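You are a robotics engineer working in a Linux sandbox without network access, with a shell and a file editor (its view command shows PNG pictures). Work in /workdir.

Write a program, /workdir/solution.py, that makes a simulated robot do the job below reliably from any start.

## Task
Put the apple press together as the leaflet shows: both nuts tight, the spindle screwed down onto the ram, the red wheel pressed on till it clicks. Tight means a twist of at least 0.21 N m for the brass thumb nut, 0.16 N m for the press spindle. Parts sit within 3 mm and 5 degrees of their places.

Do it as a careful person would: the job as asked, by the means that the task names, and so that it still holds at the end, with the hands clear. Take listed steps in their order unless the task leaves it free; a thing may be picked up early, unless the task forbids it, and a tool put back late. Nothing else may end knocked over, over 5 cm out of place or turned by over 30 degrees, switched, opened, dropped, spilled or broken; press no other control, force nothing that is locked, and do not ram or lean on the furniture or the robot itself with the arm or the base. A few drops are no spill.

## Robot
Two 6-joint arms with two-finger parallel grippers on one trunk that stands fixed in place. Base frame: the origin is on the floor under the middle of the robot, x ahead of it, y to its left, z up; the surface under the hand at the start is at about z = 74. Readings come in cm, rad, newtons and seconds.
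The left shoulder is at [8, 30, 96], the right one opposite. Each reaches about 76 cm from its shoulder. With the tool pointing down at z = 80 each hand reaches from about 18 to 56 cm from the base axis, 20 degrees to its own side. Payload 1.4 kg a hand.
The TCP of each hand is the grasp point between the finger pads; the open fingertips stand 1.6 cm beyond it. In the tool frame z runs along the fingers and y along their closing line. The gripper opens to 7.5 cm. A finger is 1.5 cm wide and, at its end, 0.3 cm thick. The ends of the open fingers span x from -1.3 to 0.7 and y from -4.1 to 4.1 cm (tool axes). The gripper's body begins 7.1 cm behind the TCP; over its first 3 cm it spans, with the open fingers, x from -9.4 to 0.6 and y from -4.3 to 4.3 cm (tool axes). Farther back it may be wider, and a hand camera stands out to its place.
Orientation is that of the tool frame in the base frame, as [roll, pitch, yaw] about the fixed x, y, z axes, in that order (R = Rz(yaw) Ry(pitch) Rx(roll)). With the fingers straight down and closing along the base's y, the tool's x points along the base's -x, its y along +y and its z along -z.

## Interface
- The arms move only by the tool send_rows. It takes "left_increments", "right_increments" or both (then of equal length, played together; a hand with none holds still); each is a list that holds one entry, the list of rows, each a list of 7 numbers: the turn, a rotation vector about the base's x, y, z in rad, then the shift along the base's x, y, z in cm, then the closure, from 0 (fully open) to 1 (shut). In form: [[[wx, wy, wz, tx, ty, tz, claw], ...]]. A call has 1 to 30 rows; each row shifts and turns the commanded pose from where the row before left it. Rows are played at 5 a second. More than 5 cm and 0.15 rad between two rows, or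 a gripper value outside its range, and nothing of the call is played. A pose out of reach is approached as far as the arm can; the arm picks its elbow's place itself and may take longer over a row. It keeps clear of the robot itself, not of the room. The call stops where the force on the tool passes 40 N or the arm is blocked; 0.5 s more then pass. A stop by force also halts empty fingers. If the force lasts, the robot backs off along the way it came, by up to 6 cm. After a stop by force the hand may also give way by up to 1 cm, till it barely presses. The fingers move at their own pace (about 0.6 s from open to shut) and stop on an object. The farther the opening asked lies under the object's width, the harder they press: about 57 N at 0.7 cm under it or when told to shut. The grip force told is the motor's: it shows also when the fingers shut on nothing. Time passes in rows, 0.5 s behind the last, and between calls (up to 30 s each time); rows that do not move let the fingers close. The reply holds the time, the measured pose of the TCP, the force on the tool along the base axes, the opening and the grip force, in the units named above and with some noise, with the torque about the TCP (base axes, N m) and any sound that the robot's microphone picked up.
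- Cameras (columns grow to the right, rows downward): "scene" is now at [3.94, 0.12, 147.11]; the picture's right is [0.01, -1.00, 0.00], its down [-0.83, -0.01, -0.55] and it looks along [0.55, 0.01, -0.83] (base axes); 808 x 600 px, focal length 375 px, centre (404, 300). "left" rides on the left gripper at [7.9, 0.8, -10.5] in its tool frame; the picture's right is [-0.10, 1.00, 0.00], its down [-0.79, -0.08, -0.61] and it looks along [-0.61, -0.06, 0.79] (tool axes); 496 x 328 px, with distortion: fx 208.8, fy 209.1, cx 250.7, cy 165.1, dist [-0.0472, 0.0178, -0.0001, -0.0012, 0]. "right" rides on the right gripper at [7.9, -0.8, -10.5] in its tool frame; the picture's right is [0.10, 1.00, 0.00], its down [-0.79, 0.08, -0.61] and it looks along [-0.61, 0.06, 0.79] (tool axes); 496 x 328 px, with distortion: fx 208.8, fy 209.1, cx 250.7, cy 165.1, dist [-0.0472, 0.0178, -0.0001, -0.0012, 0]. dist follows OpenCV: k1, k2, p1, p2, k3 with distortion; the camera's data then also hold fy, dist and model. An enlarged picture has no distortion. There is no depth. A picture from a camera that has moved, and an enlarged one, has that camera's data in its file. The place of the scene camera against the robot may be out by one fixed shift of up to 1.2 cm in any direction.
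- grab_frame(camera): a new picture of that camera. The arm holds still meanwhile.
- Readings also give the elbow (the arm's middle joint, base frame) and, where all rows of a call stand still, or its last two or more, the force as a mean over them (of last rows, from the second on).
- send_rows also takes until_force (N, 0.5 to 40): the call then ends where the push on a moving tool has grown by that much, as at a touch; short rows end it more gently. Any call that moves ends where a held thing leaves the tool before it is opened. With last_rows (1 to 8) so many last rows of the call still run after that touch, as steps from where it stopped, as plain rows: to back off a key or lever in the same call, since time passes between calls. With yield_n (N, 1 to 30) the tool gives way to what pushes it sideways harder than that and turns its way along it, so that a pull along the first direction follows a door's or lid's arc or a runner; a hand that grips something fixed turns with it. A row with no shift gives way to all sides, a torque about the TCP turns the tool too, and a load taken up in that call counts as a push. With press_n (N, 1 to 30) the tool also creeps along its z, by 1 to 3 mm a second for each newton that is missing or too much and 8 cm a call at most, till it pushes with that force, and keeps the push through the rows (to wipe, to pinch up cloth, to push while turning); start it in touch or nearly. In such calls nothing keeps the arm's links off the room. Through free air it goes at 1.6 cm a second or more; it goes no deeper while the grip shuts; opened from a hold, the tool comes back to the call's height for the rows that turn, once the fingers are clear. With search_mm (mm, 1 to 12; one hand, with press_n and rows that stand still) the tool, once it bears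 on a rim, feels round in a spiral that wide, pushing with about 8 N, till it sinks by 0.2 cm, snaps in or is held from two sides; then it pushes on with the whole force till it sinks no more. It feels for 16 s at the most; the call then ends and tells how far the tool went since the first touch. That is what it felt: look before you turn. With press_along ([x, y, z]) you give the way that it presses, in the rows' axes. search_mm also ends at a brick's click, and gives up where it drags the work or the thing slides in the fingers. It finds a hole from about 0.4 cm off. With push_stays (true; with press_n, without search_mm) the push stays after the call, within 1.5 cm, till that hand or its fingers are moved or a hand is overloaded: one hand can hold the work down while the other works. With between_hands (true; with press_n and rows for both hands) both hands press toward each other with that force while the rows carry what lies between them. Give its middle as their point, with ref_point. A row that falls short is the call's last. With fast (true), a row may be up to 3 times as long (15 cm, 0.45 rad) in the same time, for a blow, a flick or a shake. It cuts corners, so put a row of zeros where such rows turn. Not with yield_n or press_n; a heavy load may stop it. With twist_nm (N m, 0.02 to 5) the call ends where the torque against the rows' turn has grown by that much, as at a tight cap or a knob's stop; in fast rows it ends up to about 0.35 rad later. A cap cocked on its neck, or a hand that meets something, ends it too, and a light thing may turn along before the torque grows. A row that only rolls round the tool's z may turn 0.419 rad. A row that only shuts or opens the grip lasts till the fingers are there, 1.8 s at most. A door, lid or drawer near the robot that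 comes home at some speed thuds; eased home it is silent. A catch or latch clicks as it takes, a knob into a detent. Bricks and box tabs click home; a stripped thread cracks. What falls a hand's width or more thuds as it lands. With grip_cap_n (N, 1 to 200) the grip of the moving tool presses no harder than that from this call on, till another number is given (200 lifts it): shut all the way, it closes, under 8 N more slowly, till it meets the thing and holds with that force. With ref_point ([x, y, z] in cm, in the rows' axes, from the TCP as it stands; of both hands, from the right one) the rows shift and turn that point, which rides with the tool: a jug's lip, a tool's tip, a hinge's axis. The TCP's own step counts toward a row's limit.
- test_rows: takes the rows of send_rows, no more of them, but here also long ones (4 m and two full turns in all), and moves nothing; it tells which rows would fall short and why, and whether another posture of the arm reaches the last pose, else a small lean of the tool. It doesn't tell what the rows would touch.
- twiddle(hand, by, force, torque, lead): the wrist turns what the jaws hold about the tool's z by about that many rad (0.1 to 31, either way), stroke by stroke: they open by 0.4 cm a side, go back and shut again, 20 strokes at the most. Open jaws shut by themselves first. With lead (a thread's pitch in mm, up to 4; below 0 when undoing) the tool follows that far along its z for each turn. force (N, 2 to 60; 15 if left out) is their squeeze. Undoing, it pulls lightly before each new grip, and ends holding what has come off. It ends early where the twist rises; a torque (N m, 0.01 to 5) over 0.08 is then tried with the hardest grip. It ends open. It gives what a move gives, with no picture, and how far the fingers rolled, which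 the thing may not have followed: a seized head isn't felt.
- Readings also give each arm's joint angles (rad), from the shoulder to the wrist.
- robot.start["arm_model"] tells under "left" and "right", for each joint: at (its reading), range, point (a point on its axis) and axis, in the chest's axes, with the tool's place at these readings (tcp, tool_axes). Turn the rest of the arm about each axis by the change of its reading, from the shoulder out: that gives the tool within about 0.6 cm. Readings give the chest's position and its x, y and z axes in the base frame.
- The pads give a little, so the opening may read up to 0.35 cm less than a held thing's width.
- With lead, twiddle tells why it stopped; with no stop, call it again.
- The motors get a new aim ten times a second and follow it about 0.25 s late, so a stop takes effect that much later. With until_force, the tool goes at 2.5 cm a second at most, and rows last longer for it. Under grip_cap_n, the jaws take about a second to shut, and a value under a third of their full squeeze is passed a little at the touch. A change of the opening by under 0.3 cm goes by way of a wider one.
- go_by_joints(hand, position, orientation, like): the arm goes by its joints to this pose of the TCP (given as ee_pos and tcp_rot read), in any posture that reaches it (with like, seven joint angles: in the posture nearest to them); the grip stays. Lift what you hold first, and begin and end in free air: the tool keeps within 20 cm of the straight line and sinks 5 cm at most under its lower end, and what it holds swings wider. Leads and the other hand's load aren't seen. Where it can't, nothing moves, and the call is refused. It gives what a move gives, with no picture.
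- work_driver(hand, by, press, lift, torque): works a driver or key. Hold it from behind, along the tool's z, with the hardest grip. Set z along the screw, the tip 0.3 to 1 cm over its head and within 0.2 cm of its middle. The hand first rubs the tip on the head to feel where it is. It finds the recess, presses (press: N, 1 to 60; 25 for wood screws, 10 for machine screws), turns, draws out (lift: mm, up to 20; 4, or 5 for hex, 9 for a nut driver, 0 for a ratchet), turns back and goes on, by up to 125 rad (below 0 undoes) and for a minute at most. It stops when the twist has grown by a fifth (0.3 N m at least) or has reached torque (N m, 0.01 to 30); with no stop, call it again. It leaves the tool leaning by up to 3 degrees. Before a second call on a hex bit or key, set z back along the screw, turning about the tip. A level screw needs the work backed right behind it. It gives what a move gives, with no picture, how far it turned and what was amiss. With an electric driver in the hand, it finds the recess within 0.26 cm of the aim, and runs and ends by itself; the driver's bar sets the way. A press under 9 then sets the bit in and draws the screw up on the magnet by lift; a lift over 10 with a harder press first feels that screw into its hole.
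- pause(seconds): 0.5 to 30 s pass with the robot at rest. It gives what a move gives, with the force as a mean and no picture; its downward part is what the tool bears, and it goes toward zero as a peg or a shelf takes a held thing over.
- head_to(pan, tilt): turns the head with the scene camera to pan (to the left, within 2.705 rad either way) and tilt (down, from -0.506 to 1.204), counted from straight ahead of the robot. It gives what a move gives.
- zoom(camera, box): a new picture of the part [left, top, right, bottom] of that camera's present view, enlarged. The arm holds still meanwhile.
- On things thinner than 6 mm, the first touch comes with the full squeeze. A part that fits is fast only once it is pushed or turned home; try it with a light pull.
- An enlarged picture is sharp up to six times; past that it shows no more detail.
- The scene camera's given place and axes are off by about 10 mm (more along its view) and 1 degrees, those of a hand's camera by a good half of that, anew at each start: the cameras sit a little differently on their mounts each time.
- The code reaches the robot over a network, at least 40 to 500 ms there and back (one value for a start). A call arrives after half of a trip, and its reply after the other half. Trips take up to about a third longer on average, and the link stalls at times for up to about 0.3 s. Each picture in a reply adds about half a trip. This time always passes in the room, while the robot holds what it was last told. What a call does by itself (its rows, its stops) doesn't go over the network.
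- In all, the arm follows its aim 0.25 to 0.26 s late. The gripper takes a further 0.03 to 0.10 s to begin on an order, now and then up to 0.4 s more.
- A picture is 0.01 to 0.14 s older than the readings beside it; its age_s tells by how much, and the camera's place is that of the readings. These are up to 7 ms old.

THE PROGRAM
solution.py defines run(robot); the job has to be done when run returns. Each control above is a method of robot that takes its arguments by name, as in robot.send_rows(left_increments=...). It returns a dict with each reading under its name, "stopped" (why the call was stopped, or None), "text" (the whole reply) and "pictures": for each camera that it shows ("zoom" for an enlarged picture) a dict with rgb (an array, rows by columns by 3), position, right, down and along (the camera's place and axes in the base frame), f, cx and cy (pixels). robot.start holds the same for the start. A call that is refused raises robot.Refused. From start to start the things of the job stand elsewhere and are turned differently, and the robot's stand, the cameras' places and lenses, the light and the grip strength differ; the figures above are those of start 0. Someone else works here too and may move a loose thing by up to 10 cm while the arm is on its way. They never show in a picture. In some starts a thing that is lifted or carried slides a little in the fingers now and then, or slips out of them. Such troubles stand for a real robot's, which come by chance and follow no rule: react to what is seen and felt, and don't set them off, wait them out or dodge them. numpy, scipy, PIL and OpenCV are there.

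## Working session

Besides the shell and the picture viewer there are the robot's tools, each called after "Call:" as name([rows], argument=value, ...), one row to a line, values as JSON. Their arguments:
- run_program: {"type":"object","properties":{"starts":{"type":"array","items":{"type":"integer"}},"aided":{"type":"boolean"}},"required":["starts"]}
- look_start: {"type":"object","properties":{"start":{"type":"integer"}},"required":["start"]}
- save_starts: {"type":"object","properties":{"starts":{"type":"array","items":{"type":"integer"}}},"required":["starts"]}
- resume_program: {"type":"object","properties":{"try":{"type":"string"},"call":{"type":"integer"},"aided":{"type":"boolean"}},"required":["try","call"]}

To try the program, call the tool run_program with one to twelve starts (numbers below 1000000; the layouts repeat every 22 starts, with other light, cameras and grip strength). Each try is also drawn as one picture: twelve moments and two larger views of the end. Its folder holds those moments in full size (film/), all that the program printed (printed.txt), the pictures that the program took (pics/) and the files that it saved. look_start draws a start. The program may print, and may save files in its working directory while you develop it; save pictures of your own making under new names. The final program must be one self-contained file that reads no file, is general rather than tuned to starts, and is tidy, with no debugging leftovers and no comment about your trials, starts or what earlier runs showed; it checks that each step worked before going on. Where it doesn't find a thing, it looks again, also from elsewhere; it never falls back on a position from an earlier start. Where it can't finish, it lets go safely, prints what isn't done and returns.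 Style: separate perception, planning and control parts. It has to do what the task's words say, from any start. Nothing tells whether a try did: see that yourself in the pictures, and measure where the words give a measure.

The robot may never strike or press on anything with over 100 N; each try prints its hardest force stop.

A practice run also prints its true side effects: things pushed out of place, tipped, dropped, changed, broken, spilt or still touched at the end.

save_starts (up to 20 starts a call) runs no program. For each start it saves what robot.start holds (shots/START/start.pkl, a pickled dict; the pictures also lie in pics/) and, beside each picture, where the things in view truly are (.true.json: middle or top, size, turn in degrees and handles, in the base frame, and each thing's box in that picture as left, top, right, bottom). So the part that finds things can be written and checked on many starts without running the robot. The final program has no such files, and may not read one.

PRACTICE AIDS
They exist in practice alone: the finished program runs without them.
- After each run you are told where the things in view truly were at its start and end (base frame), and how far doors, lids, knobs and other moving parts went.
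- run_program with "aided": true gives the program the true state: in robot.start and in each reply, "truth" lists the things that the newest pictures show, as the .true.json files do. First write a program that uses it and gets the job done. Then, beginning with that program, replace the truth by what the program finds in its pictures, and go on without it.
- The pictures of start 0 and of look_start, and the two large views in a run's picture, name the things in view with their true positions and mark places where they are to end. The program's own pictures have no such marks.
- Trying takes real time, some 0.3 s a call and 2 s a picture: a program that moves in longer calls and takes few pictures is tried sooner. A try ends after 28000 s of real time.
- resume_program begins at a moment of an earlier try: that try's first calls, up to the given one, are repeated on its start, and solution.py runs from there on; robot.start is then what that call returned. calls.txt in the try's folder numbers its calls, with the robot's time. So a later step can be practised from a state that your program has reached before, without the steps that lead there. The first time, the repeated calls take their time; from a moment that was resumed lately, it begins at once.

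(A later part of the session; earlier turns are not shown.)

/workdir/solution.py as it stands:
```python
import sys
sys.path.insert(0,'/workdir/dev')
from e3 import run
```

```bash
cd /workdir; ls -la . src dev runs; wc -l src/*.py dev/*.py; cat build.py
```

```text
.:
total 56
drwxr-xr-x 10 agent agent 4096 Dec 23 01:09 .
drwxr-xr-x 22 root  root  4096 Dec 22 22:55 ..
drwxr-xr-x  2 agent agent 4096 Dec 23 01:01 __pycache__
-rw-r--r--  1 agent agent  194 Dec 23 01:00 build.py
drwxr-xr-x  3 agent agent 4096 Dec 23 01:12 dev
-rw-r--r--  1 agent agent  940 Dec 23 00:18 mont.py
-rw-r--r--  1 agent agent  630 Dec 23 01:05 ov.py
drwxr-xr-x  2 agent agent 4096 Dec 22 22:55 pics
drwxr-xr-x 13 agent agent 4096 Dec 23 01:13 runs
drwxr-xr-x 22 agent agent 4096 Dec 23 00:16 shots
-rw-r--r--  1 agent agent   64 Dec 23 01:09 solution.py
drwxr-xr-x  2 agent agent 4096 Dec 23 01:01 src
drwxr-xr-x  3 agent agent 4096 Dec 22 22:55 start0
drwxr-xr-x  2 agent agent 4096 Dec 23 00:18 v

dev:
total 108032
drwxr-xr-x  3 agent agent     4096 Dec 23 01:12 .
drwxr-xr-x 10 agent agent     4096 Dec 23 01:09 ..
drwxr-xr-x  2 agent agent     4096 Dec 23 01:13 __pycache__
-rw-r--r--  1 agent agent     1543 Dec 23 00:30 cam0.pkl
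-rw-r--r--  1 agent agent     7765 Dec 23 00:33 cam1.pkl
-rw-r--r--  1 agent agent     6471 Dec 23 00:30 dims.py
-rw-r--r--  1 agent agent     1806 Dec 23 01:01 e1.py
-rw-r--r--  1 agent agent     4123 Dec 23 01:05 e2.py
-rw-r--r--  1 agent agent      822 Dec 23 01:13 e3.py
-rw-r--r--  1 agent agent     1471 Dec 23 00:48 grip.pkl
-rw-r--r--  1 agent agent     2116 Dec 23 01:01 harness.py
-rw-r--r--  1 agent agent     1511 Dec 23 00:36 lib0.py
-rw-r--r--  1 agent agent 42670574 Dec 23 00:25 photos0.pkl
-rw-r--r--  1 agent agent 67748482 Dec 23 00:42 photos1.pkl
-rw-r--r--  1 agent agent    57991 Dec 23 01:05 prog.py
-rw-r--r--  1 agent agent      608 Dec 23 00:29 t1.py
-rw-r--r--  1 agent agent     4210 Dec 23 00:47 t10.py
-rw-r--r--  1 agent agent     1064 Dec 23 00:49 t11.py
-rw-r--r--  1 agent agent     1237 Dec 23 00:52 t12.py
-rw-r--r--  1 agent agent      552 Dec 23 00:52 t13.py
-rw-r--r--  1 agent agent      613 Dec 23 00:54 t14.py
-rw-r--r--  1 agent agent      834 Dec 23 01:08 t15.py
-rw-r--r--  1 agent agent      620 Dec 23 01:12 t16.py
-rw-r--r--  1 agent agent      891 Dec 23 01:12 t17.py
-rw-r--r--  1 agent agent     1354 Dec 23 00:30 t2.py
-rw-r--r--  1 agent agent     1998 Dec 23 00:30 t3.py
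-rw-r--r--  1 agent agent     2251 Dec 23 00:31 t4.py
-rw-r--r--  1 agent agent      871 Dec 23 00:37 t5.py
-rw-r--r--  1 agent agent     2601 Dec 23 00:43 t6.py
-rw-r--r--  1 agent agent     1543 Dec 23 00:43 t7.py
-rw-r--r--  1 agent agent      311 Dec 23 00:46 t8.py
-rw-r--r--  1 agent agent     1477 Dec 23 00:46 t9.py

runs:
total 52
drwxr-xr-x 13 agent agent 4096 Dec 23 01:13 .
drwxr-xr-x 10 agent agent 4096 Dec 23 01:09 ..
drwxr-xr-x  4 agent agent 4096 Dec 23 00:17 002_start0
drwxr-xr-x  4 agent agent 4096 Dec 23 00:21 003_start0
drwxr-xr-x  4 agent agent 4096 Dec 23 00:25 004_start0
drwxr-xr-x  4 agent agent 4096 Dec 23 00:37 005_start0
drwxr-xr-x  4 agent agent 4096 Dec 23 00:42 006_start0
drwxr-xr-x  4 agent agent 4096 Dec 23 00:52 007_start0
drwxr-xr-x  4 agent agent 4096 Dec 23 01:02 008_start0
drwxr-xr-x  4 agent agent 4096 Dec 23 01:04 009_start0
drwxr-xr-x  4 agent agent 4096 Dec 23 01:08 010_start0
drwxr-xr-x  4 agent agent 4096 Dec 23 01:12 011_start0
drwxr-xr-x  4 agent agent 4096 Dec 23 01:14 012_start0

src:
total 84
drwxr-xr-x  2 agent agent  4096 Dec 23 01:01 .
drwxr-xr-x 10 agent agent  4096 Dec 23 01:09 ..
-rw-r--r--  1 agent agent  1906 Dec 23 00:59 10_geometry.py
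-rw-r--r--  1 agent agent  7337 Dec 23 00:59 20_solids.py
-rw-r--r--  1 agent agent  3840 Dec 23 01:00 30_kinematics.py
-rw-r--r--  1 agent agent 13121 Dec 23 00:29 40_edges.py
-rw-r--r--  1 agent agent  6959 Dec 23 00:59 50_models.py
-rw-r--r--  1 agent agent  2315 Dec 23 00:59 55_world.py
-rw-r--r--  1 agent agent  4464 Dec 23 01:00 60_calibration.py
-rw-r--r--  1 agent agent  9155 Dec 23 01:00 70_arm.py
-rw-r--r--  1 agent agent  3371 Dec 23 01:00 75_sight.py
-rw-r--r--  1 agent agent  5523 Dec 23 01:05 80_routes.py
    80 src/10_geometry.py
   158 src/20_solids.py
    81 src/30_kinematics.py
   242 src/40_edges.py
   144 src/50_models.py
    59 src/55_world.py
    90 src/60_calibration.py
   198 src/70_arm.py
    72 src/75_sight.py
   114 src/80_routes.py
    88 dev/dims.py
    32 dev/e1.py
    59 dev/e2.py
    14 dev/e3.py
    41 dev/harness.py
    32 dev/lib0.py
  1238 dev/prog.py
    11 dev/t1.py
    62 dev/t10.py
    18 dev/t11.py
    20 dev/t12.py
     9 dev/t13.py
     8 dev/t14.py
    13 dev/t15.py
     9 dev/t16.py
    12 dev/t17.py
    19 dev/t2.py
    24 dev/t3.py
    29 dev/t4.py
    14 dev/t5.py
    43 dev/t6.py
    19 dev/t7.py
     5 dev/t8.py
    22 dev/t9.py
  3079 total
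import glob,sys
s=''.join(open(f).read() for f in sorted(glob.glob('/workdir/src/*.py')))
open('/workdir/dev/prog.py','w').write(s)
if len(sys.argv)>1: open('/workdir/solution.py','w').write(s)
```

```bash
cd /workdir; cat src/10_geometry.py src/20_solids.py src/30_kinematics.py
```

```text
import functools
import itertools

import cv2
import numpy as np
from scipy.linalg import block_diag
from scipy.spatial import ConvexHull
from scipy.spatial.transform import Rotation

# =============================================================================
# Geometry. Lengths are in cm, angles in rad, poses are 4 x 4 matrices.
# =============================================================================

X, Y, Z = np.eye(3)
DEG = np.pi / 180


def unit(v):
    v = np.asarray(v, float)
    return v / np.maximum(np.linalg.norm(v, axis=-1, keepdims=True), 1e-12)


def rot(vector):
    """Rotation matrix of a rotation vector."""
    return Rotation.from_rotvec(np.array(vector, float)).as_matrix()


def rotvec(matrix):
    return Rotation.from_matrix(np.array(matrix)).as_rotvec()


def pose(position=(0, 0, 0), rotation=None):
    result = np.eye(4)
    result[:3, 3] = position
    if rotation is not None:
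        result[:3, :3] = rotation
    return result


def upright(x, y, z, yaw=0.0):
    return pose((x, y, z), rot(Z * yaw))


def inv(p):
    return pose(-p[:3, :3].T @ p[:3, 3], p[:3, :3].T)


def apply(p, points):
    return np.asarray(points, float) @ p[:3, :3].T + p[:3, 3]


def shifted(p, offset):
    return pose(offset) @ p


def turned(p, vector, about):
    """The pose turned by a rotation vector about a point."""
    r = rot(vector)
    return pose(np.asarray(about) - r @ about, r) @ p


def step_between(a, b):
    """Turn and shift, in base axes, that lead from pose a to pose b."""
    return np.concatenate([rotvec(b[:3, :3] @ a[:3, :3].T), b[:3, 3] - a[:3, 3]])


def stepped(p, step):
    return pose(p[:3, 3] + step[3:], rot(step[:3]) @ p[:3, :3])


def yaw_of(p):
    return np.arctan2(p[1, 0], p[0, 0])


def tilt_of(p):
    return np.arccos(np.clip(p[2, 2], -1, 1))


def wrap(angle, period=2 * np.pi):
    return (angle + period / 2) % period - period / 2


# =============================================================================
# Solids and bodies
# =============================================================================

RED, WOOD, BRASS, STEEL, BLACK, ROBOT, TABLE, ROOM = range(8)


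class Solid:
    """A convex piece or a tube, in the frame of the body that it belongs to."""

    def __init__(self, material, low, high, at):
        self.material = material
        self.at = np.eye(4) if at is None else at
        self.from_body = inv(self.at)
        self.centre = apply(self.at, (np.asarray(low) + high) / 2)
        self.reach = np.linalg.norm(np.asarray(high) - low) / 2
        corners = apply(self.at, list(itertools.product(*zip(low, high))))
        self.low, self.high = corners.min(0), corners.max(0)


class Hull(Solid):
    """The convex hull of some corners."""

    def __init__(self, material, corners, at=None):
        self.corners = np.array(corners, float)
        super().__init__(material, self.corners.min(0), self.corners.max(0), at)
        planes = ConvexHull(self.corners).equations
        self.planes = planes[np.sort(np.unique(planes.round(5) + 0.0, axis=0, return_index=True)[1])]
        touches = np.abs(self.corners @ self.planes[:, :3].T + self.planes[:, 3]) < 1e-4
        self.sides = [(i, j) for i, j in itertools.combinations(range(len(self.corners)), 2)
                      if np.sum(touches[i] & touches[j]) >= 2]

    def distance(self, points):
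        return (apply(self.from_body, points) @ self.planes[:, :3].T + self.planes[:, 3]).max(-1)

    def hit(self, eye, rays):
        """Distance along each ray to the surface (inf for a miss) and the normal there."""
        normals = self.planes[:, :3] @ self.at[:3, :3].T
        height = self.planes[:, :3] @ apply(self.from_body, eye) + self.planes[:, 3]
        slope = rays @ normals.T
        t = -height / np.where(np.abs(slope) < 1e-9, 1e-9, slope)
        entering = np.where(slope <= -1e-9, t, -np.inf)
        enter, leave = entering.max(1), np.where(slope > -1e-9, t, np.inf).min(1)
        return np.where((enter < leave) & (enter > 0), enter, np.inf), normals[entering.argmax(1)]

    def edges(self, eye, spacing):
        """Points along the edges, and the edges' directions."""
        points, tangents = [], []
        for i, j in self.sides:
            side = self.corners[j] - self.corners[i]
            count = int(np.linalg.norm(side) / spacing + 0.3)
            points.append(self.corners[i] + np.outer((np.arange(count) + 0.5) / max(count, 1), side))
            tangents.append(np.tile(unit(side), (count, 1)))
        return apply(self.at, np.vstack(points)), np.vstack(tangents) @ self.at[:3, :3].T


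class Tube(Solid):
    """A cylinder along z, with or without a bore."""

    def __init__(self, material, radius, bottom, top, bore=0.0, at=None):
        super().__init__(material, (-radius, -radius, bottom), (radius, radius, top), at)
        self.radius, self.bore, self.bottom, self.top = radius, bore, bottom, top
        self.reach = np.hypot(radius, (top - bottom) / 2)

    def distance(self, points):
        p = apply(self.from_body, points)
        r = np.hypot(p[..., 0], p[..., 1])
        side = np.maximum(r - self.radius, self.bore - r) if self.bore else r - self.radius
        ends = np.maximum(p[..., 2] - self.top, self.bottom - p[..., 2])
        return np.where((side > 0) & (ends > 0), np.hypot(side, ends), np.maximum(side, ends))

    def hit(self, eye, rays):
        eye, rays = apply(self.from_body, eye), rays @ self.at[:3, :3]
        above = eye[2] > self.top
        t = ((self.top if above else self.bottom) - eye[2]) / np.where(rays[:, 2] == 0, 1e-9, rays[:, 2])
        r = np.linalg.norm(eye[:2] + t[:, None] * rays[:, :2], axis=1)
        best = np.where((t > 0) & (r < self.radius) & (r >= self.bore), t, np.inf)
        normals = np.tile(Z if above else -Z, (len(rays), 1))
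        a, b = np.maximum(np.sum(rays[:, :2] ** 2, 1), 1e-12), rays[:, :2] @ eye[:2]
        for radius, sign in ((self.radius, 1), (self.bore, -1))[:2 if self.bore else 1]:
            square = b ** 2 - a * (eye[:2] @ eye[:2] - radius ** 2)
            t = (-b - sign * np.sqrt(np.maximum(square, 0))) / a
            p = eye + t[:, None] * rays
            nearer = (square > 0) & (t > 0) & (t < best) & (p[:, 2] > self.bottom) & (p[:, 2] < self.top)
            best[nearer] = t[nearer]
            normals[nearer] = sign * p[nearer] * (1, 1, 0) / radius
        return best, normals @ self.at[:3, :3].T

    def edges(self, eye, spacing):
        eye = apply(self.from_body, eye)
        points, tangents = [], []
        for radius in (self.radius, self.bore)[:2 if self.bore else 1]:
            ring = circle(1, max(8, int(2 * np.pi * radius / spacing)))
            for height in (self.bottom, self.top):
                points.append(radius * ring + height * Z)
                tangents.append(np.cross(Z, ring))
        count = int((self.top - self.bottom) / spacing + 0.3)
        away = np.hypot(eye[0], eye[1])
        for sign in (-1, 1) if away > self.radius and count else ():
            angle = np.arctan2(eye[1], eye[0]) + sign * np.arccos(self.radius / away)
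            heights = self.bottom + (np.arange(count) + 0.5) / count * (self.top - self.bottom)
            points.append(self.radius * heading(angle) + np.outer(heights, Z))
            tangents.append(np.tile(Z, (count, 1)))
        return apply(self.at, np.vstack(points)), np.vstack(tangents) @ self.at[:3, :3].T


def heading(angle):
    return np.stack([np.cos(angle), np.sin(angle), np.zeros_like(angle)], -1)


def circle(radius, count, start=0.0):
    return radius * heading(start + np.arange(count) * 2 * np.pi / count)


def prism(material, outline, bottom, top, at=None):
    return Hull(material, [(p[0], p[1], z) for z in (bottom, top) for p in outline], at)


def box(material, xs, ys, zs, at=None):
    return Hull(material, list(itertools.product(xs, ys, zs)), at)


class Body:
    """A rigid thing: its solids, its pose in its parent's frame and the covariance of that pose."""

    def __init__(self, name, solids, local=None, parent=None, cov=None):
        self.name, self.solids, self.parent = name, solids, parent
        self.local = np.eye(4) if local is None else local
        self.cov = cov

    @property
    def pose(self):
        return self.local if self.parent is None else self.parent.pose @ self.local

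    @property
    def position(self):
        return self.pose[:3, 3]

    def bounds(self):
        """Middle and half sizes of a box along the base's axes that holds the body."""
        low, high = np.min([s.low for s in self.solids], 0), np.max([s.high for s in self.solids], 0)
        return apply(self.pose, (low + high) / 2), np.abs(self.pose[:3, :3]) @ (high - low) / 2

    def lineage(self):
        return [self] + (self.parent.lineage() if self.parent else [])

    def attach(self, parent):
        """Hand the body over to another parent without moving it."""
        where = self.pose
        self.parent = parent
        self.local = where if parent is None else inv(parent.pose) @ where


def spread(turn, shift):
    """Covariance of a pose from its standard deviations in degrees and cm."""
    return np.diag(np.concatenate([np.ones(3) * np.asarray(turn) * DEG, np.ones(3) * shift]) ** 2)


# =============================================================================
# Arm kinematics
# =============================================================================

class Chain:
    """Closed-form kinematics of one arm.

    The six angles are: azimuth, shoulder, elbow, wrist pitch, wrist yaw and
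    roll, each counted the same way for both arms.
    """

    SHOULDER_OUT, UPPER, FORE, FORE_BEND = 2.0, 26.4, 25.224, 0.2402
    WRIST, HAND, CRANK = 7.4, 16.63, 4.4

    def __init__(self, model, chest):
        self.origin = np.array([*model["point"][0][:2], model["point"][1][2]]) + chest
        azimuth_sign = np.sign(model["axis"][0][2])
        ranges = np.array(model["range"])[[0, 1, 3, 4, 5, 6]]
        ranges[0] = np.sort(ranges[0] * azimuth_sign)
        ranges[4] -= np.pi / 2
        self.low, self.high = ranges.T

    def frames(self, q):
        """Origins of the six joints and rotations of the links behind them."""
        q = np.asarray(q, float)

        def about(axis, angle):
            return rot(np.multiply.outer(angle, axis))

        r1 = about(Z, q[..., 0])
        r2 = r1 @ about(Y, q[..., 1])
        r3 = r2 @ about(Y, q[..., 2])
        r4 = r3 @ about(Y, q[..., 3])
        r5 = r4 @ about(-X, q[..., 4])
        r6 = r5 @ about(Z, q[..., 5])
        shoulder = self.origin + self.SHOULDER_OUT * r1[..., 0]
        elbow = shoulder + self.UPPER * r2[..., 2]
        wrist = elbow + r3 @ (self.FORE * np.array([-np.sin(self.FORE_BEND), 0, np.cos(self.FORE_BEND)]))
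        flange = wrist + self.WRIST * r4[..., 2]
        origin = np.broadcast_to(self.origin, shoulder.shape)
        return (origin, shoulder, elbow, wrist, flange, flange), (r1, r2, r3, r4, r5, r6)

    def forward(self, q):
        points, rotations = self.frames(q)
        tool = np.zeros(np.shape(q)[:-1] + (4, 4))
        tool[..., :3, :3] = rotations[5]
        tool[..., :3, 3] = points[5] + rotations[5] @ np.array([self.CRANK, 0, self.HAND])
        tool[..., 3, 3] = 1
        return tool

    def inverse(self, tool):
        """Angles for tool poses, and how far the elbow keeps from being stretched (below 0: out of reach)."""
        x, z = tool[..., :3, 0], tool[..., :3, 2]
        flange = tool[..., :3, 3] - self.CRANK * x - self.HAND * z - self.origin
        azimuth = np.arctan2(flange[..., 1], flange[..., 0])
        c, s = np.cos(azimuth), np.sin(azimuth)
        yaw = np.arcsin(np.clip(-s * z[..., 0] + c * z[..., 1], -1, 1))
        pitch = np.arctan2(c * z[..., 0] + s * z[..., 1], z[..., 2]) % (2 * np.pi)
        out = np.hypot(flange[..., 0], flange[..., 1]) - self.SHOULDER_OUT - self.WRIST * np.sin(pitch)
        up = flange[..., 2] - self.WRIST * np.cos(pitch)
        cosine = (out ** 2 + up ** 2 - self.UPPER ** 2 - self.FORE ** 2) / (2 * self.UPPER * self.FORE)
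        bend = np.arccos(np.clip(cosine, -1, 1))
        shoulder = np.arctan2(out, up) - np.arctan2(self.FORE * np.sin(bend), self.UPPER + self.FORE * np.cos(bend))
        elbow = bend + self.FORE_BEND
        x0 = np.stack([c * np.cos(pitch), s * np.cos(pitch), -np.sin(pitch)], -1)
        roll = np.arctan2(np.sum(np.cross(x0, x) * z, -1), np.sum(x0 * x, -1))
        q = np.stack([azimuth, shoulder, elbow, pitch - shoulder - elbow, yaw, roll], -1)
        return q, np.where(cosine < 1, 0.5 * (bend - 0.2), 0.9 - cosine)

    def margin(self, q):
        """How far joint angles keep from their limits."""
        return np.minimum(q - self.low, self.high - q).min(-1)

    def jacobian(self, q):
        """Turn and shift of the tool for a unit turn of each joint."""
        points, r = self.frames(q)
        axes = np.array([Z, r[1][:, 1], r[2][:, 1], r[3][:, 1], -r[4][:, 0], r[5][:, 2]])
        lever = self.forward(q)[:3, 3] - np.array(points)
        return np.hstack([axes, np.cross(axes, lever)]).T
```

```bash
cd /workdir; cat src/40_edges.py src/50_models.py
```

```text
# =============================================================================
# Perception: fitting the models' edges to pictures
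# =============================================================================

def ramp(value, low, high):
    return np.clip((value - low) / (high - low), 0, 1)


def material_odds(rgb):
    """How well each colour suits each material (first axis), from 0 to 1."""
    r, g, b = np.moveaxis(rgb, -1, 0)
    value = np.maximum(np.maximum(r, g), b)
    coloured = ramp((r - b) / (value + 0.06), 0.26, 0.42)
    yellowish = ramp((g - b) / np.maximum(r - b, 0.02), 0.2, 0.36)
    dark = ramp(value, 0.42, 0.24) * (1 - coloured)
    wood = coloured * yellowish
    red = np.maximum(coloured * (1 - yellowish), ramp(value, 0.14, 0.08))
    return np.stack([red, wood, np.maximum(wood, 0.5 * dark), 1 - 0.85 * coloured, np.maximum(dark, ramp(value, 0.3, 0.15)),
                     dark, (1 - coloured) * ramp(value, 0.1, 0.3), np.full_like(r, 0.8)])


class View:
    """One picture without distortion, and the camera body that it was taken from."""

    def __init__(self, picture, camera):
        self.image = np.asarray(picture["rgb"], np.float32) / 255
        self.f = float(picture["f"])
        self.centre = np.array([picture["cx"], picture["cy"]], float) - 0.5
        self.size = np.array(self.image.shape[1::-1])
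        self.camera = camera

    def project(self, points):
        """Pixels and depths of points."""
        p = apply(inv(self.camera.pose), points)
        return self.centre + self.f * p[..., :2] / np.maximum(p[..., 2:], 1e-3), p[..., 2]

    def rays(self, pixels):
        flat = (np.asarray(pixels, float) - self.centre) / self.f
        return unit(np.concatenate([flat, np.ones(flat.shape[:-1] + (1,))], -1)) @ self.camera.pose[:3, :3].T

    def on_plane(self, pixels, height):
        eye, rays = self.camera.position, self.rays(pixels)
        return eye + rays * ((height - eye[2]) / np.minimum(rays[..., 2], -1e-3))[..., None]

    def shows(self, points, border=4):
        pixels, depth = self.project(points)
        return (depth > 2) & np.all((pixels > border) & (pixels < self.size - 1 - border), -1)

    def sample(self, pixels):
        flat = pixels.reshape(len(pixels), -1, 2).astype(np.float32)
        colours = cv2.remap(self.image, flat[..., 0], flat[..., 1], cv2.INTER_LINEAR, borderMode=cv2.BORDER_REPLICATE)
        return colours.reshape(pixels.shape[:-1] + (3,))


def cast(bodies, eye, rays):
    """Distance, material, normal and body number of what each ray meets first."""
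    depth, material = np.full(len(rays), np.inf), np.full(len(rays), ROOM)
    normal, owner = np.zeros((len(rays), 3)), np.full(len(rays), -1)
    for number, body in enumerate(bodies):
        if not body.solids:
            continue
        where = body.pose
        local_eye, local_rays = apply(inv(where), eye), rays @ where[:3, :3]
        offsets = np.array([s.centre for s in body.solids]) - local_eye
        limits = np.sum(offsets ** 2, 1) - np.array([s.reach for s in body.solids]) ** 2
        near = (local_rays @ offsets.T > np.sqrt(np.maximum(limits, 0))) | (limits < 0)
        for k in np.flatnonzero(near.any(0)):
            chosen = np.flatnonzero(near[:, k])
            t, normals = body.solids[k].hit(local_eye, local_rays[chosen])
            first = t < depth[chosen]
            chosen = chosen[first]
            depth[chosen], normal[chosen] = t[first], normals[first] @ where[:3, :3].T
            material[chosen], owner[chosen] = body.solids[k].material, number
    return depth, material, normal, owner


class Edges:
    """The edge points of some bodies that a view should show, with what lies on their two sides."""

    def __init__(self, view, targets, bodies, spacing):
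        eye = view.camera.position
        points, tangents, owner = [], [], []
        for number, body in enumerate(targets):
            local_eye = apply(inv(body.pose), eye)
            for solid in body.solids:
                step = max(spacing * np.linalg.norm(solid.centre - local_eye) / view.f, 0.15)
                p, t = solid.edges(local_eye, step)
                points.append(apply(body.pose, p))
                tangents.append(t @ body.pose[:3, :3].T)
                owner.append(np.full(len(p), number))
        points, tangents, owner = np.vstack(points), np.vstack(tangents), np.concatenate(owner)
        sight = unit(points - eye)
        keep = np.flatnonzero(view.shows(points) & (np.abs(np.sum(sight * tangents, 1)) < 0.98))
        length = np.linalg.norm(points[keep] - eye, axis=1)
        keep = keep[cast(bodies, eye, sight[keep])[0] > length - 0.08]
        across = unit(np.cross(sight[keep], tangents[keep]))
        sides = [cast(bodies, eye, unit(sight[keep] + sign * 1.6 / view.f * across)) for sign in (-1, 1)]
        (depth_a, material_a, normal_a, _), (depth_b, material_b, normal_b, _) = sides
        length = np.linalg.norm(points[keep] - eye, axis=1)
        gap = np.abs(np.minimum(depth_a, 1e3) - np.minimum(depth_b, 1e3))
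        real = (material_a != material_b) | (np.sum(normal_a * normal_b, 1) < 0.6) | (gap > 1.5)
        real &= np.minimum(depth_a, depth_b) > length - 1.2
        self.index = keep[real]
        self.points, self.owner = points[self.index], owner[self.index]
        self.materials = np.stack([material_a[real], material_b[real]], 1)
        self.pixels, self.depth = view.project(self.points)
        along = unit(view.project(self.points + 0.01 * tangents[self.index])[0] - self.pixels)
        self.normals = along[:, ::-1] * (1, -1)
        ahead = view.project(self.points + 0.01 * across[real])[0] - self.pixels
        self.normals *= np.sign(np.sum(ahead * self.normals, 1))[:, None]
        scale = view.f / self.depth[:, None]
        slant = np.sum(self.normals * (self.pixels - view.centre), 1, keepdims=True) / view.f
        self.gradient = (scale * np.hstack([self.normals, -slant])) @ view.camera.pose[:3, :3].T

    def search(self, view, reach, count=4):
        """Offsets and weights of the likeliest picture edges within reach pixels across each point."""
        steps = np.arange(-reach - 3, reach + 4)
        line = self.pixels[:, None] + steps[:, None] * self.normals[:, None]
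        along = 1.3 * self.normals[:, None, ::-1] * (1, -1)
        colours = (view.sample(line - along) + view.sample(line) + view.sample(line + along)) / 3
        change = np.linalg.norm(colours[:, 2:] - colours[:, :-2], axis=-1)
        before, middle, after = change[:, 1:-3], change[:, 2:-2], change[:, 3:-1]
        odds = material_odds(colours)
        rows = np.arange(len(line))
        first, second = odds[self.materials[:, 0], rows], odds[self.materials[:, 1], rows]
        suits = (0.04 + 0.96 * np.maximum(first[:, :-6], first[:, 1:-5])) \
            * (0.04 + 0.96 * np.maximum(second[:, 6:], second[:, 5:-1]))
        faint = 0.03 + 0.05 * colours[:, 3:-3].mean(-1)
        inside = np.all((line[:, 3:-3] > 1) & (line[:, 3:-3] < view.size - 2), -1)
        weight = middle ** 2 / (middle ** 2 + (2 * faint) ** 2) * suits * inside \
            * ((middle >= before) & (middle > after) & (middle > 0.6 * faint))
        offset = steps[3:-3] + 0.5 * (before - after) / np.minimum(before - 2 * middle + after, -1e-6)
        best = np.argsort(-weight, 1)[:, :count]
        weights = np.take_along_axis(weight, best, 1)
        return np.where(weights > 0, np.take_along_axis(offset, best, 1), 0), weights


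class Fit:
    """Moves the free bodies, within their covariances, till the targets' edges meet those in the views."""

    OUTLIER = 0.06
    REDUNDANCY = 6.0

    def __init__(self, views, targets, bodies, free, passes=3):
        self.views, self.targets, self.bodies, self.free = views, targets, bodies, free
        self.start = [body.local for body in free]
        self.root = block_diag(*[np.linalg.cholesky(body.cov + 1e-12 * np.eye(6)) for body in free])
        self.state = np.zeros(len(self.root))
        self.cov = np.eye(len(self.root))
        self.support = {body: 0.0 for body in targets}
        self.seen = {body: 0 for body in targets}
        self.random = np.random.default_rng(0)
        doubt = np.eye(len(self.root))
        for turn in range(passes):
            if not self._measure(doubt, 9 if turn == 0 else 6):
                break
            self.state = self._seek(doubt) if turn == 0 else self._settle(self.state, (3, 2, 1.4, 1, 1, 1))
            self._place()
            self._judge()
            doubt = 4 * self.cov + 0.01 * np.eye(len(self.root))

    def _measure(self, doubt, spacing):
        """Linearise every edge point's offset and look for picture edges near it."""
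        parts = []
        for view in self.views:
            edges = Edges(view, self.targets, self.bodies, spacing)
            if len(edges.points) < 3:
                continue
            jacobian = np.hstack([self._slopes(view, edges, body) for body in self.free]) @ self.root
            deviation = np.sqrt(np.sum(jacobian @ doubt * jacobian, 1))
            reach = int(np.clip(3 * np.percentile(deviation, 80) + 3, 5, 90))
            offsets, weights = edges.search(view, reach, 7 if reach > 12 else 3)
            noise = np.hypot(0.5, 0.025 * view.f / edges.depth)
            parts.append((jacobian, offsets + (jacobian @ self.state)[:, None], weights, noise, edges.owner))
        if parts:
            width = max(part[1].shape[1] for part in parts)
            self.jacobian, self.noise, self.owner = (np.concatenate([p[k] for p in parts]) for k in (0, 3, 4))
            self.offsets, self.weights = (
                np.vstack([np.pad(p[k], ((0, 0), (0, width - p[k].shape[1]))) for p in parts]) for k in (1, 2))
        return bool(parts)

    def _slopes(self, view, edges, body):
        moves = np.array([body in target.lineage() for target in self.targets], float)[edges.owner]
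        moves -= body in view.camera.lineage()
        axes = np.eye(3) if body.parent is None else body.parent.pose[:3, :3]
        turning = np.cross(edges.points - body.position, edges.gradient)
        return moves[:, None] * np.hstack([turning @ axes, edges.gradient @ axes])

    def _matches(self, state, width):
        errors = self.offsets - (self.jacobian @ state)[:, None]
        return errors, self.weights * np.exp(-0.5 * (errors / width[:, None]) ** 2)

    def _score(self, state):
        matches = self._matches(state, 1.5 * self.noise)[1].max(1)
        return np.sum(np.log1p(matches / self.OUTLIER)) / self.REDUNDANCY - 0.5 * state @ state

    def _settle(self, state, widths):
        for width in widths:
            sigma = self.noise * width
            errors, matches = self._matches(state, 1.5 * sigma)
            shares = matches / (self.OUTLIER + matches.sum(1, keepdims=True)) / (sigma ** 2 * self.REDUNDANCY)[:, None]
            self.information = (self.jacobian.T * shares.sum(1)) @ self.jacobian + np.eye(len(state))
            state = state + np.linalg.solve(self.information, self.jacobian.T @ np.sum(shares * errors, 1) - state)
        return state

    def _seek(self, doubt):
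        """Try many states at random, and settle the most promising ones."""
        rows = self.random.permutation(len(self.noise))[:300]
        jacobian, offsets, weights = self.jacobian[rows], self.offsets[rows], self.weights[rows]
        width = np.maximum(0.2 * np.linalg.norm(jacobian, axis=1), 1.5 * self.noise[rows])
        states = self.random.standard_normal((1200, len(self.state))) * self.random.uniform(0.4, 1.4, (1200, 1))
        for shrink in (0.25, 0.12, 0):
            errors = ((offsets - (states @ jacobian.T)[..., None]) / width[:, None]).astype(np.float32)
            scores = np.log1p((weights * np.exp(-0.5 * errors ** 2)).max(2) / 0.2).sum(1) - 0.5 * np.sum(states ** 2, 1)
            best = states[np.argsort(-scores)[:12]]
            states = np.vstack([best, np.repeat(best, 30, 0) + shrink * self.random.standard_normal((360, len(doubt)))])
            width = np.maximum(0.6 * width, 1.5 * self.noise[rows])
        coarse = max(np.median(width / self.noise[rows]), 2)
        schedule = np.concatenate([np.geomspace(coarse, 1, 8), [1, 1]])
        settled = [self._settle(state, schedule) for state in [self.state, *best[:8]]]
        return self._settle(max(settled, key=self._score), (1,))

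    def _place(self):
        for body, start, step in zip(self.free, self.start, (self.root @ self.state).reshape(-1, 6)):
            body.local = stepped(start, step)

    def _judge(self):
        self.cov = np.linalg.inv(self.information)
        found = self._matches(self.state, 2 * self.noise)[1].max(1) > 0.12
        for number, body in enumerate(self.targets):
            own = found[self.owner == number]
            self.seen[body], self.support[body] = int(own.sum()), float(own.sum() / max(len(own), 1))

    def covariance(self, body):
        k = 6 * self.free.index(body)
        return (self.root @ self.cov @ self.root.T)[k:k + 6, k:k + 6]

    def undo(self):
        for body, start in zip(self.free, self.start):
            body.local = start


# =============================================================================
# Shapes of the parts (origin: middle of the underside) and of the grippers
# =============================================================================

TABLE_TOP = 74.0
RING_TOP, POCKET_FLOOR, POCKET_RADIUS = 6.0, 3.8, 5.6
POST_Y, POST_TOP, STUD_TOP = 10.8, 17.5, 21.7
STAVE_LENGTH, HOOP_HEIGHT, BEAM_HEIGHT, BUSH_TOP = 10.0, 1.6, 2.6, 3.2
RAM_HEIGHT, NUT_HEIGHT, HEX_BOTTOM, HEX_TOP, PIN_TOP = 9.8, 1.5, 7.3, 8.95, 10.3
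RACK_SLOTS = [(x, y, 0.6) for x in (-5.2, 0, 5.2) for y in (-6.3, -2.1, 2.1, 6.3)]


def press_frame():
    """Tray, spout, feet and posts of the base."""
    solids = [Tube(RED, 8.58, 3.0, 5.2, 8.1), Tube(RED, 8.2, 3.0, 3.6), box(RED, (-11.6, -8.1), (-1.08, 1.08), (3.3, 4.68))]
    for side in (-1, 1):
        at = pose((0, side * POST_Y, 0))
        solids += [Tube(STEEL, 0.79, 3.73, POST_TOP - 0.04, at=at), Tube(STEEL, 0.36, POST_TOP - 0.04, STUD_TOP - 0.04, at=at),
                   box(RED, (-1.85, 1.85), (side * 8.1, side * 12.54), (0, 3.73)),
                   box(RED, (-6.89, 6.89), (side * 9.29, side * 12.54), (0, 0.63))]
    return solids


def press_ring():
    """The ring of twelve pockets round the steel plate."""
    top, slope, slot = RING_TOP - 0.05, np.tan(15 * DEG), 1.235
    solids = [prism(STEEL, circle(5.08 / np.cos(15 * DEG), 12, 15 * DEG), top - 0.05, top),
              prism(RED, circle(5.07 / np.cos(15 * DEG), 12, 15 * DEG), 3.5, top - 0.05)]
    wall = [(r, side * slope * r) for r in (6.14, 6.76) for side in (-1, 1)]
    wedge = [(slot / slope, slot), (6.16, slot), rot(Z * 30 * DEG) @ (6.16, -slot, 0)]
    for number in range(12):
        solids += [prism(RED, outline, 3.5, top, upright(0, 0, 0, number * 30 * DEG)) for outline in (wall, wedge)]
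    return solids


def hoop_solids(material, lip=None):
    top = HOOP_HEIGHT - 0.07
    solids = [Tube(material, 6.61, 0, top, 6.35)]
    solids += [box(material, (side * 6.56, side * 9.0), (-0.48, 0.48), (0, top)) for side in (-1, 1)]
    return solids + ([Tube(material, 6.59, top - 0.1, top - 0.001, lip)] if lip else [])


def beam_solids():
    top = BEAM_HEIGHT - 0.05
    holes = [Tube(BLACK, 0.47, top, top + 0.005, at=pose((side * POST_Y, 0, 0))) for side in (-1, 1)]
    return [box(WOOD, (-12.8, 12.8), (-1.8, 1.8), (0, top)), Tube(BRASS, 1.48, top, BUSH_TOP - 0.08, 0.775)] + holes


SHAPES = {
    "table": [box(TABLE, (15, 110), (-85, 85), (-4, 0))],
    "press": press_frame() + press_ring(),
    "rack": [box(WOOD, (-7.17, 7.17), (-9.24, 9.24), (0, 2.79))],
    "block": [box(WOOD, (-2.2, 2.2), (-2.2, 2.2), (0, 3.3)), Tube(BLACK, 0.65, 3.3, 3.305)],
    "stave": [box(WOOD, (-0.5, 0.5), (-1.2, 1.2), (0, STAVE_LENGTH))],
    "black hoop": hoop_solids(BLACK),
    "flanged hoop": hoop_solids(STEEL, 5.2),
    "ram": [Tube(WOOD, 4.89, 0, 1.4), Tube(WOOD, 1.48, 1.4, 9.2), Tube(BRASS, 1.16, 9.2, RAM_HEIGHT - 0.08)],
    "beam": beam_solids(),
    "nut": [Tube(BRASS, 1.555, 0.25, NUT_HEIGHT, 0.42)],
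    "spindle": [Tube(STEEL, 0.54, 0, 3.4), Tube(STEEL, 0.68, 3.4, HEX_BOTTOM),
                prism(STEEL, circle(1.38 / np.cos(30 * DEG), 6), HEX_BOTTOM, HEX_TOP - 0.04),
                Tube(STEEL, 0.45, HEX_TOP - 0.04, PIN_TOP - 0.06)],
    "wheel": [Tube(RED, 3.98, 0, 0.79), Tube(RED, 1.59, 0.79, 2.36)],
}
BULK = {"press": press_frame() + [Tube(RED, 6.95, 0, RING_TOP)]}

# Cross-sections of a finger: z, inner y, outer y, front x inside and outside, back x.
FINGER = np.array([(1.5, 0.0, 0.288, 0.7, 0.74, -0.49), (-1.0, 0.057, 0.75, 0.91, 0.65, -2.68),
                   (-5.47, 0.38, 2.547, 0.894, 0.69, -6.85), (-6.32, 0.514, 2.35, 0.62, 0.75, -8.7)])
ROLL_AXIS = -4.4
CAMERA_BOX = np.array([9.05, 0.9, -11.95])


def finger_solids(sign):
    sections = [[(front, sign * inner, z), (edge, sign * outer, z), (back, sign * inner, z), (back + 0.03, sign * outer * 0.97, z)]
                for z, inner, outer, front, edge, back in FINGER]
    return [Hull(ROBOT, a + b) for a, b in zip(sections, sections[1:])]


def carriage_solids(sign, in_front):
    slide = (-1.75, 0.62) if in_front else (-9.4, -7.0)
    return [box(ROBOT, (-8.7, 0.62), (sign * 0.5, sign * 2.35), (-7.5, -6.32)),
            box(ROBOT, slide, (-sign * 3.48, sign * 0.5), (-7.5, -6.32))]


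def palm_solids(side):
    return [box(ROBOT, (-9.3, 0.3), (-4.15, 4.15), (-9.0, -7.4)), Tube(ROBOT, 2.85, -19, -9, at=pose((ROLL_AXIS, 0, 0))),
            box(ROBOT, (-9.45, -6.9), (-1.45, 1.45), (-12, -9)),
            Tube(ROBOT, 1.6, -1.6, 1.6, at=pose(CAMERA_BOX * (1, side, 1)))]


class Outline:
    """Spheres that stand for a moving thing in clearance checks."""

    def __init__(self, spheres):
        spheres = np.array(spheres, float).reshape(-1, 4)
        self.points, self.radii = spheres[:, :3], spheres[:, 3]

    def __add__(self, other):
        return Outline(np.column_stack([np.vstack([self.points, other.points]), np.append(self.radii, other.radii)]))

    def moved(self, where):
        return Outline(np.column_stack([apply(where, self.points), self.radii]))

    def grown(self, margin):
        return Outline(np.column_stack([self.points, self.radii + margin]))


def string_of(a, b, radius, spacing):
    """Spheres in a row from a to b."""
    count = int(np.ceil(np.linalg.norm(np.subtract(b, a)) / spacing)) + 1
    return [(*point, radius) for point in np.linspace(a, b, count)]


@functools.lru_cache(maxsize=None)
def gripper_outline(side, width):
    """The gripper at an opening. The parts far from the fingertips carry a wider margin."""
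    spheres = []
    for z in (1.38, 0.9, 0.4, -0.1, -0.6, -1.2, -1.9, -2.7, -3.6, -4.5, -5.4, -6.8):
        inner, outer, front, _, back = (np.interp(-z, -FINGER[:, 0], FINGER[:, k]) for k in range(1, 6))
        radius = (outer - inner) / 2
        for sign in (-1, 1):
            y = sign * (width / 2 + inner + radius)
            spheres += string_of((front - 0.7 * radius, y, z), (back + 0.7 * radius, y, z),
                                 radius + 0.04 * max(-z - 1, 0), max(1.3 * radius, 0.45))
    slide = max(4.15, width / 2 + 2.3) - 1.0
    for x in (-8.5, -6.4, -4.4, -2.4, -0.3):
        spheres += string_of((x, -3.2, -8.0), (x, 3.2, -8.0), 1.5, 1.7)
    for x in (-8.5, -0.3):
        spheres += string_of((x, -slide, -7.2), (x, slide, -7.2), 1.3, 1.3)
    camera = CAMERA_BOX * (1, side, 1)
    spheres += string_of((ROLL_AXIS, 0, -11), (ROLL_AXIS, 0, -17), 3.6, 2.1) + [(-8.2, 0, -10.6, 2.6), (*camera, 2.2)]
    return Outline(spheres + string_of((-1, 0.2 * side, -12), camera, 1.1, 1.3))


@functools.lru_cache(maxsize=None)
def part_outline(kind):
    eye = np.array([0, 0, 1e3])
    points = np.vstack([solid.edges(eye, 0.9)[0] for solid in SHAPES[kind]])
    if kind in ("ram", "spindle"):
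        points = np.vstack([points, [sphere[:3] for sphere in string_of((0, 0, 0), (0, 0, 9), 0, 1)]])
    return Outline(np.column_stack([points, np.zeros(len(points))]))
```

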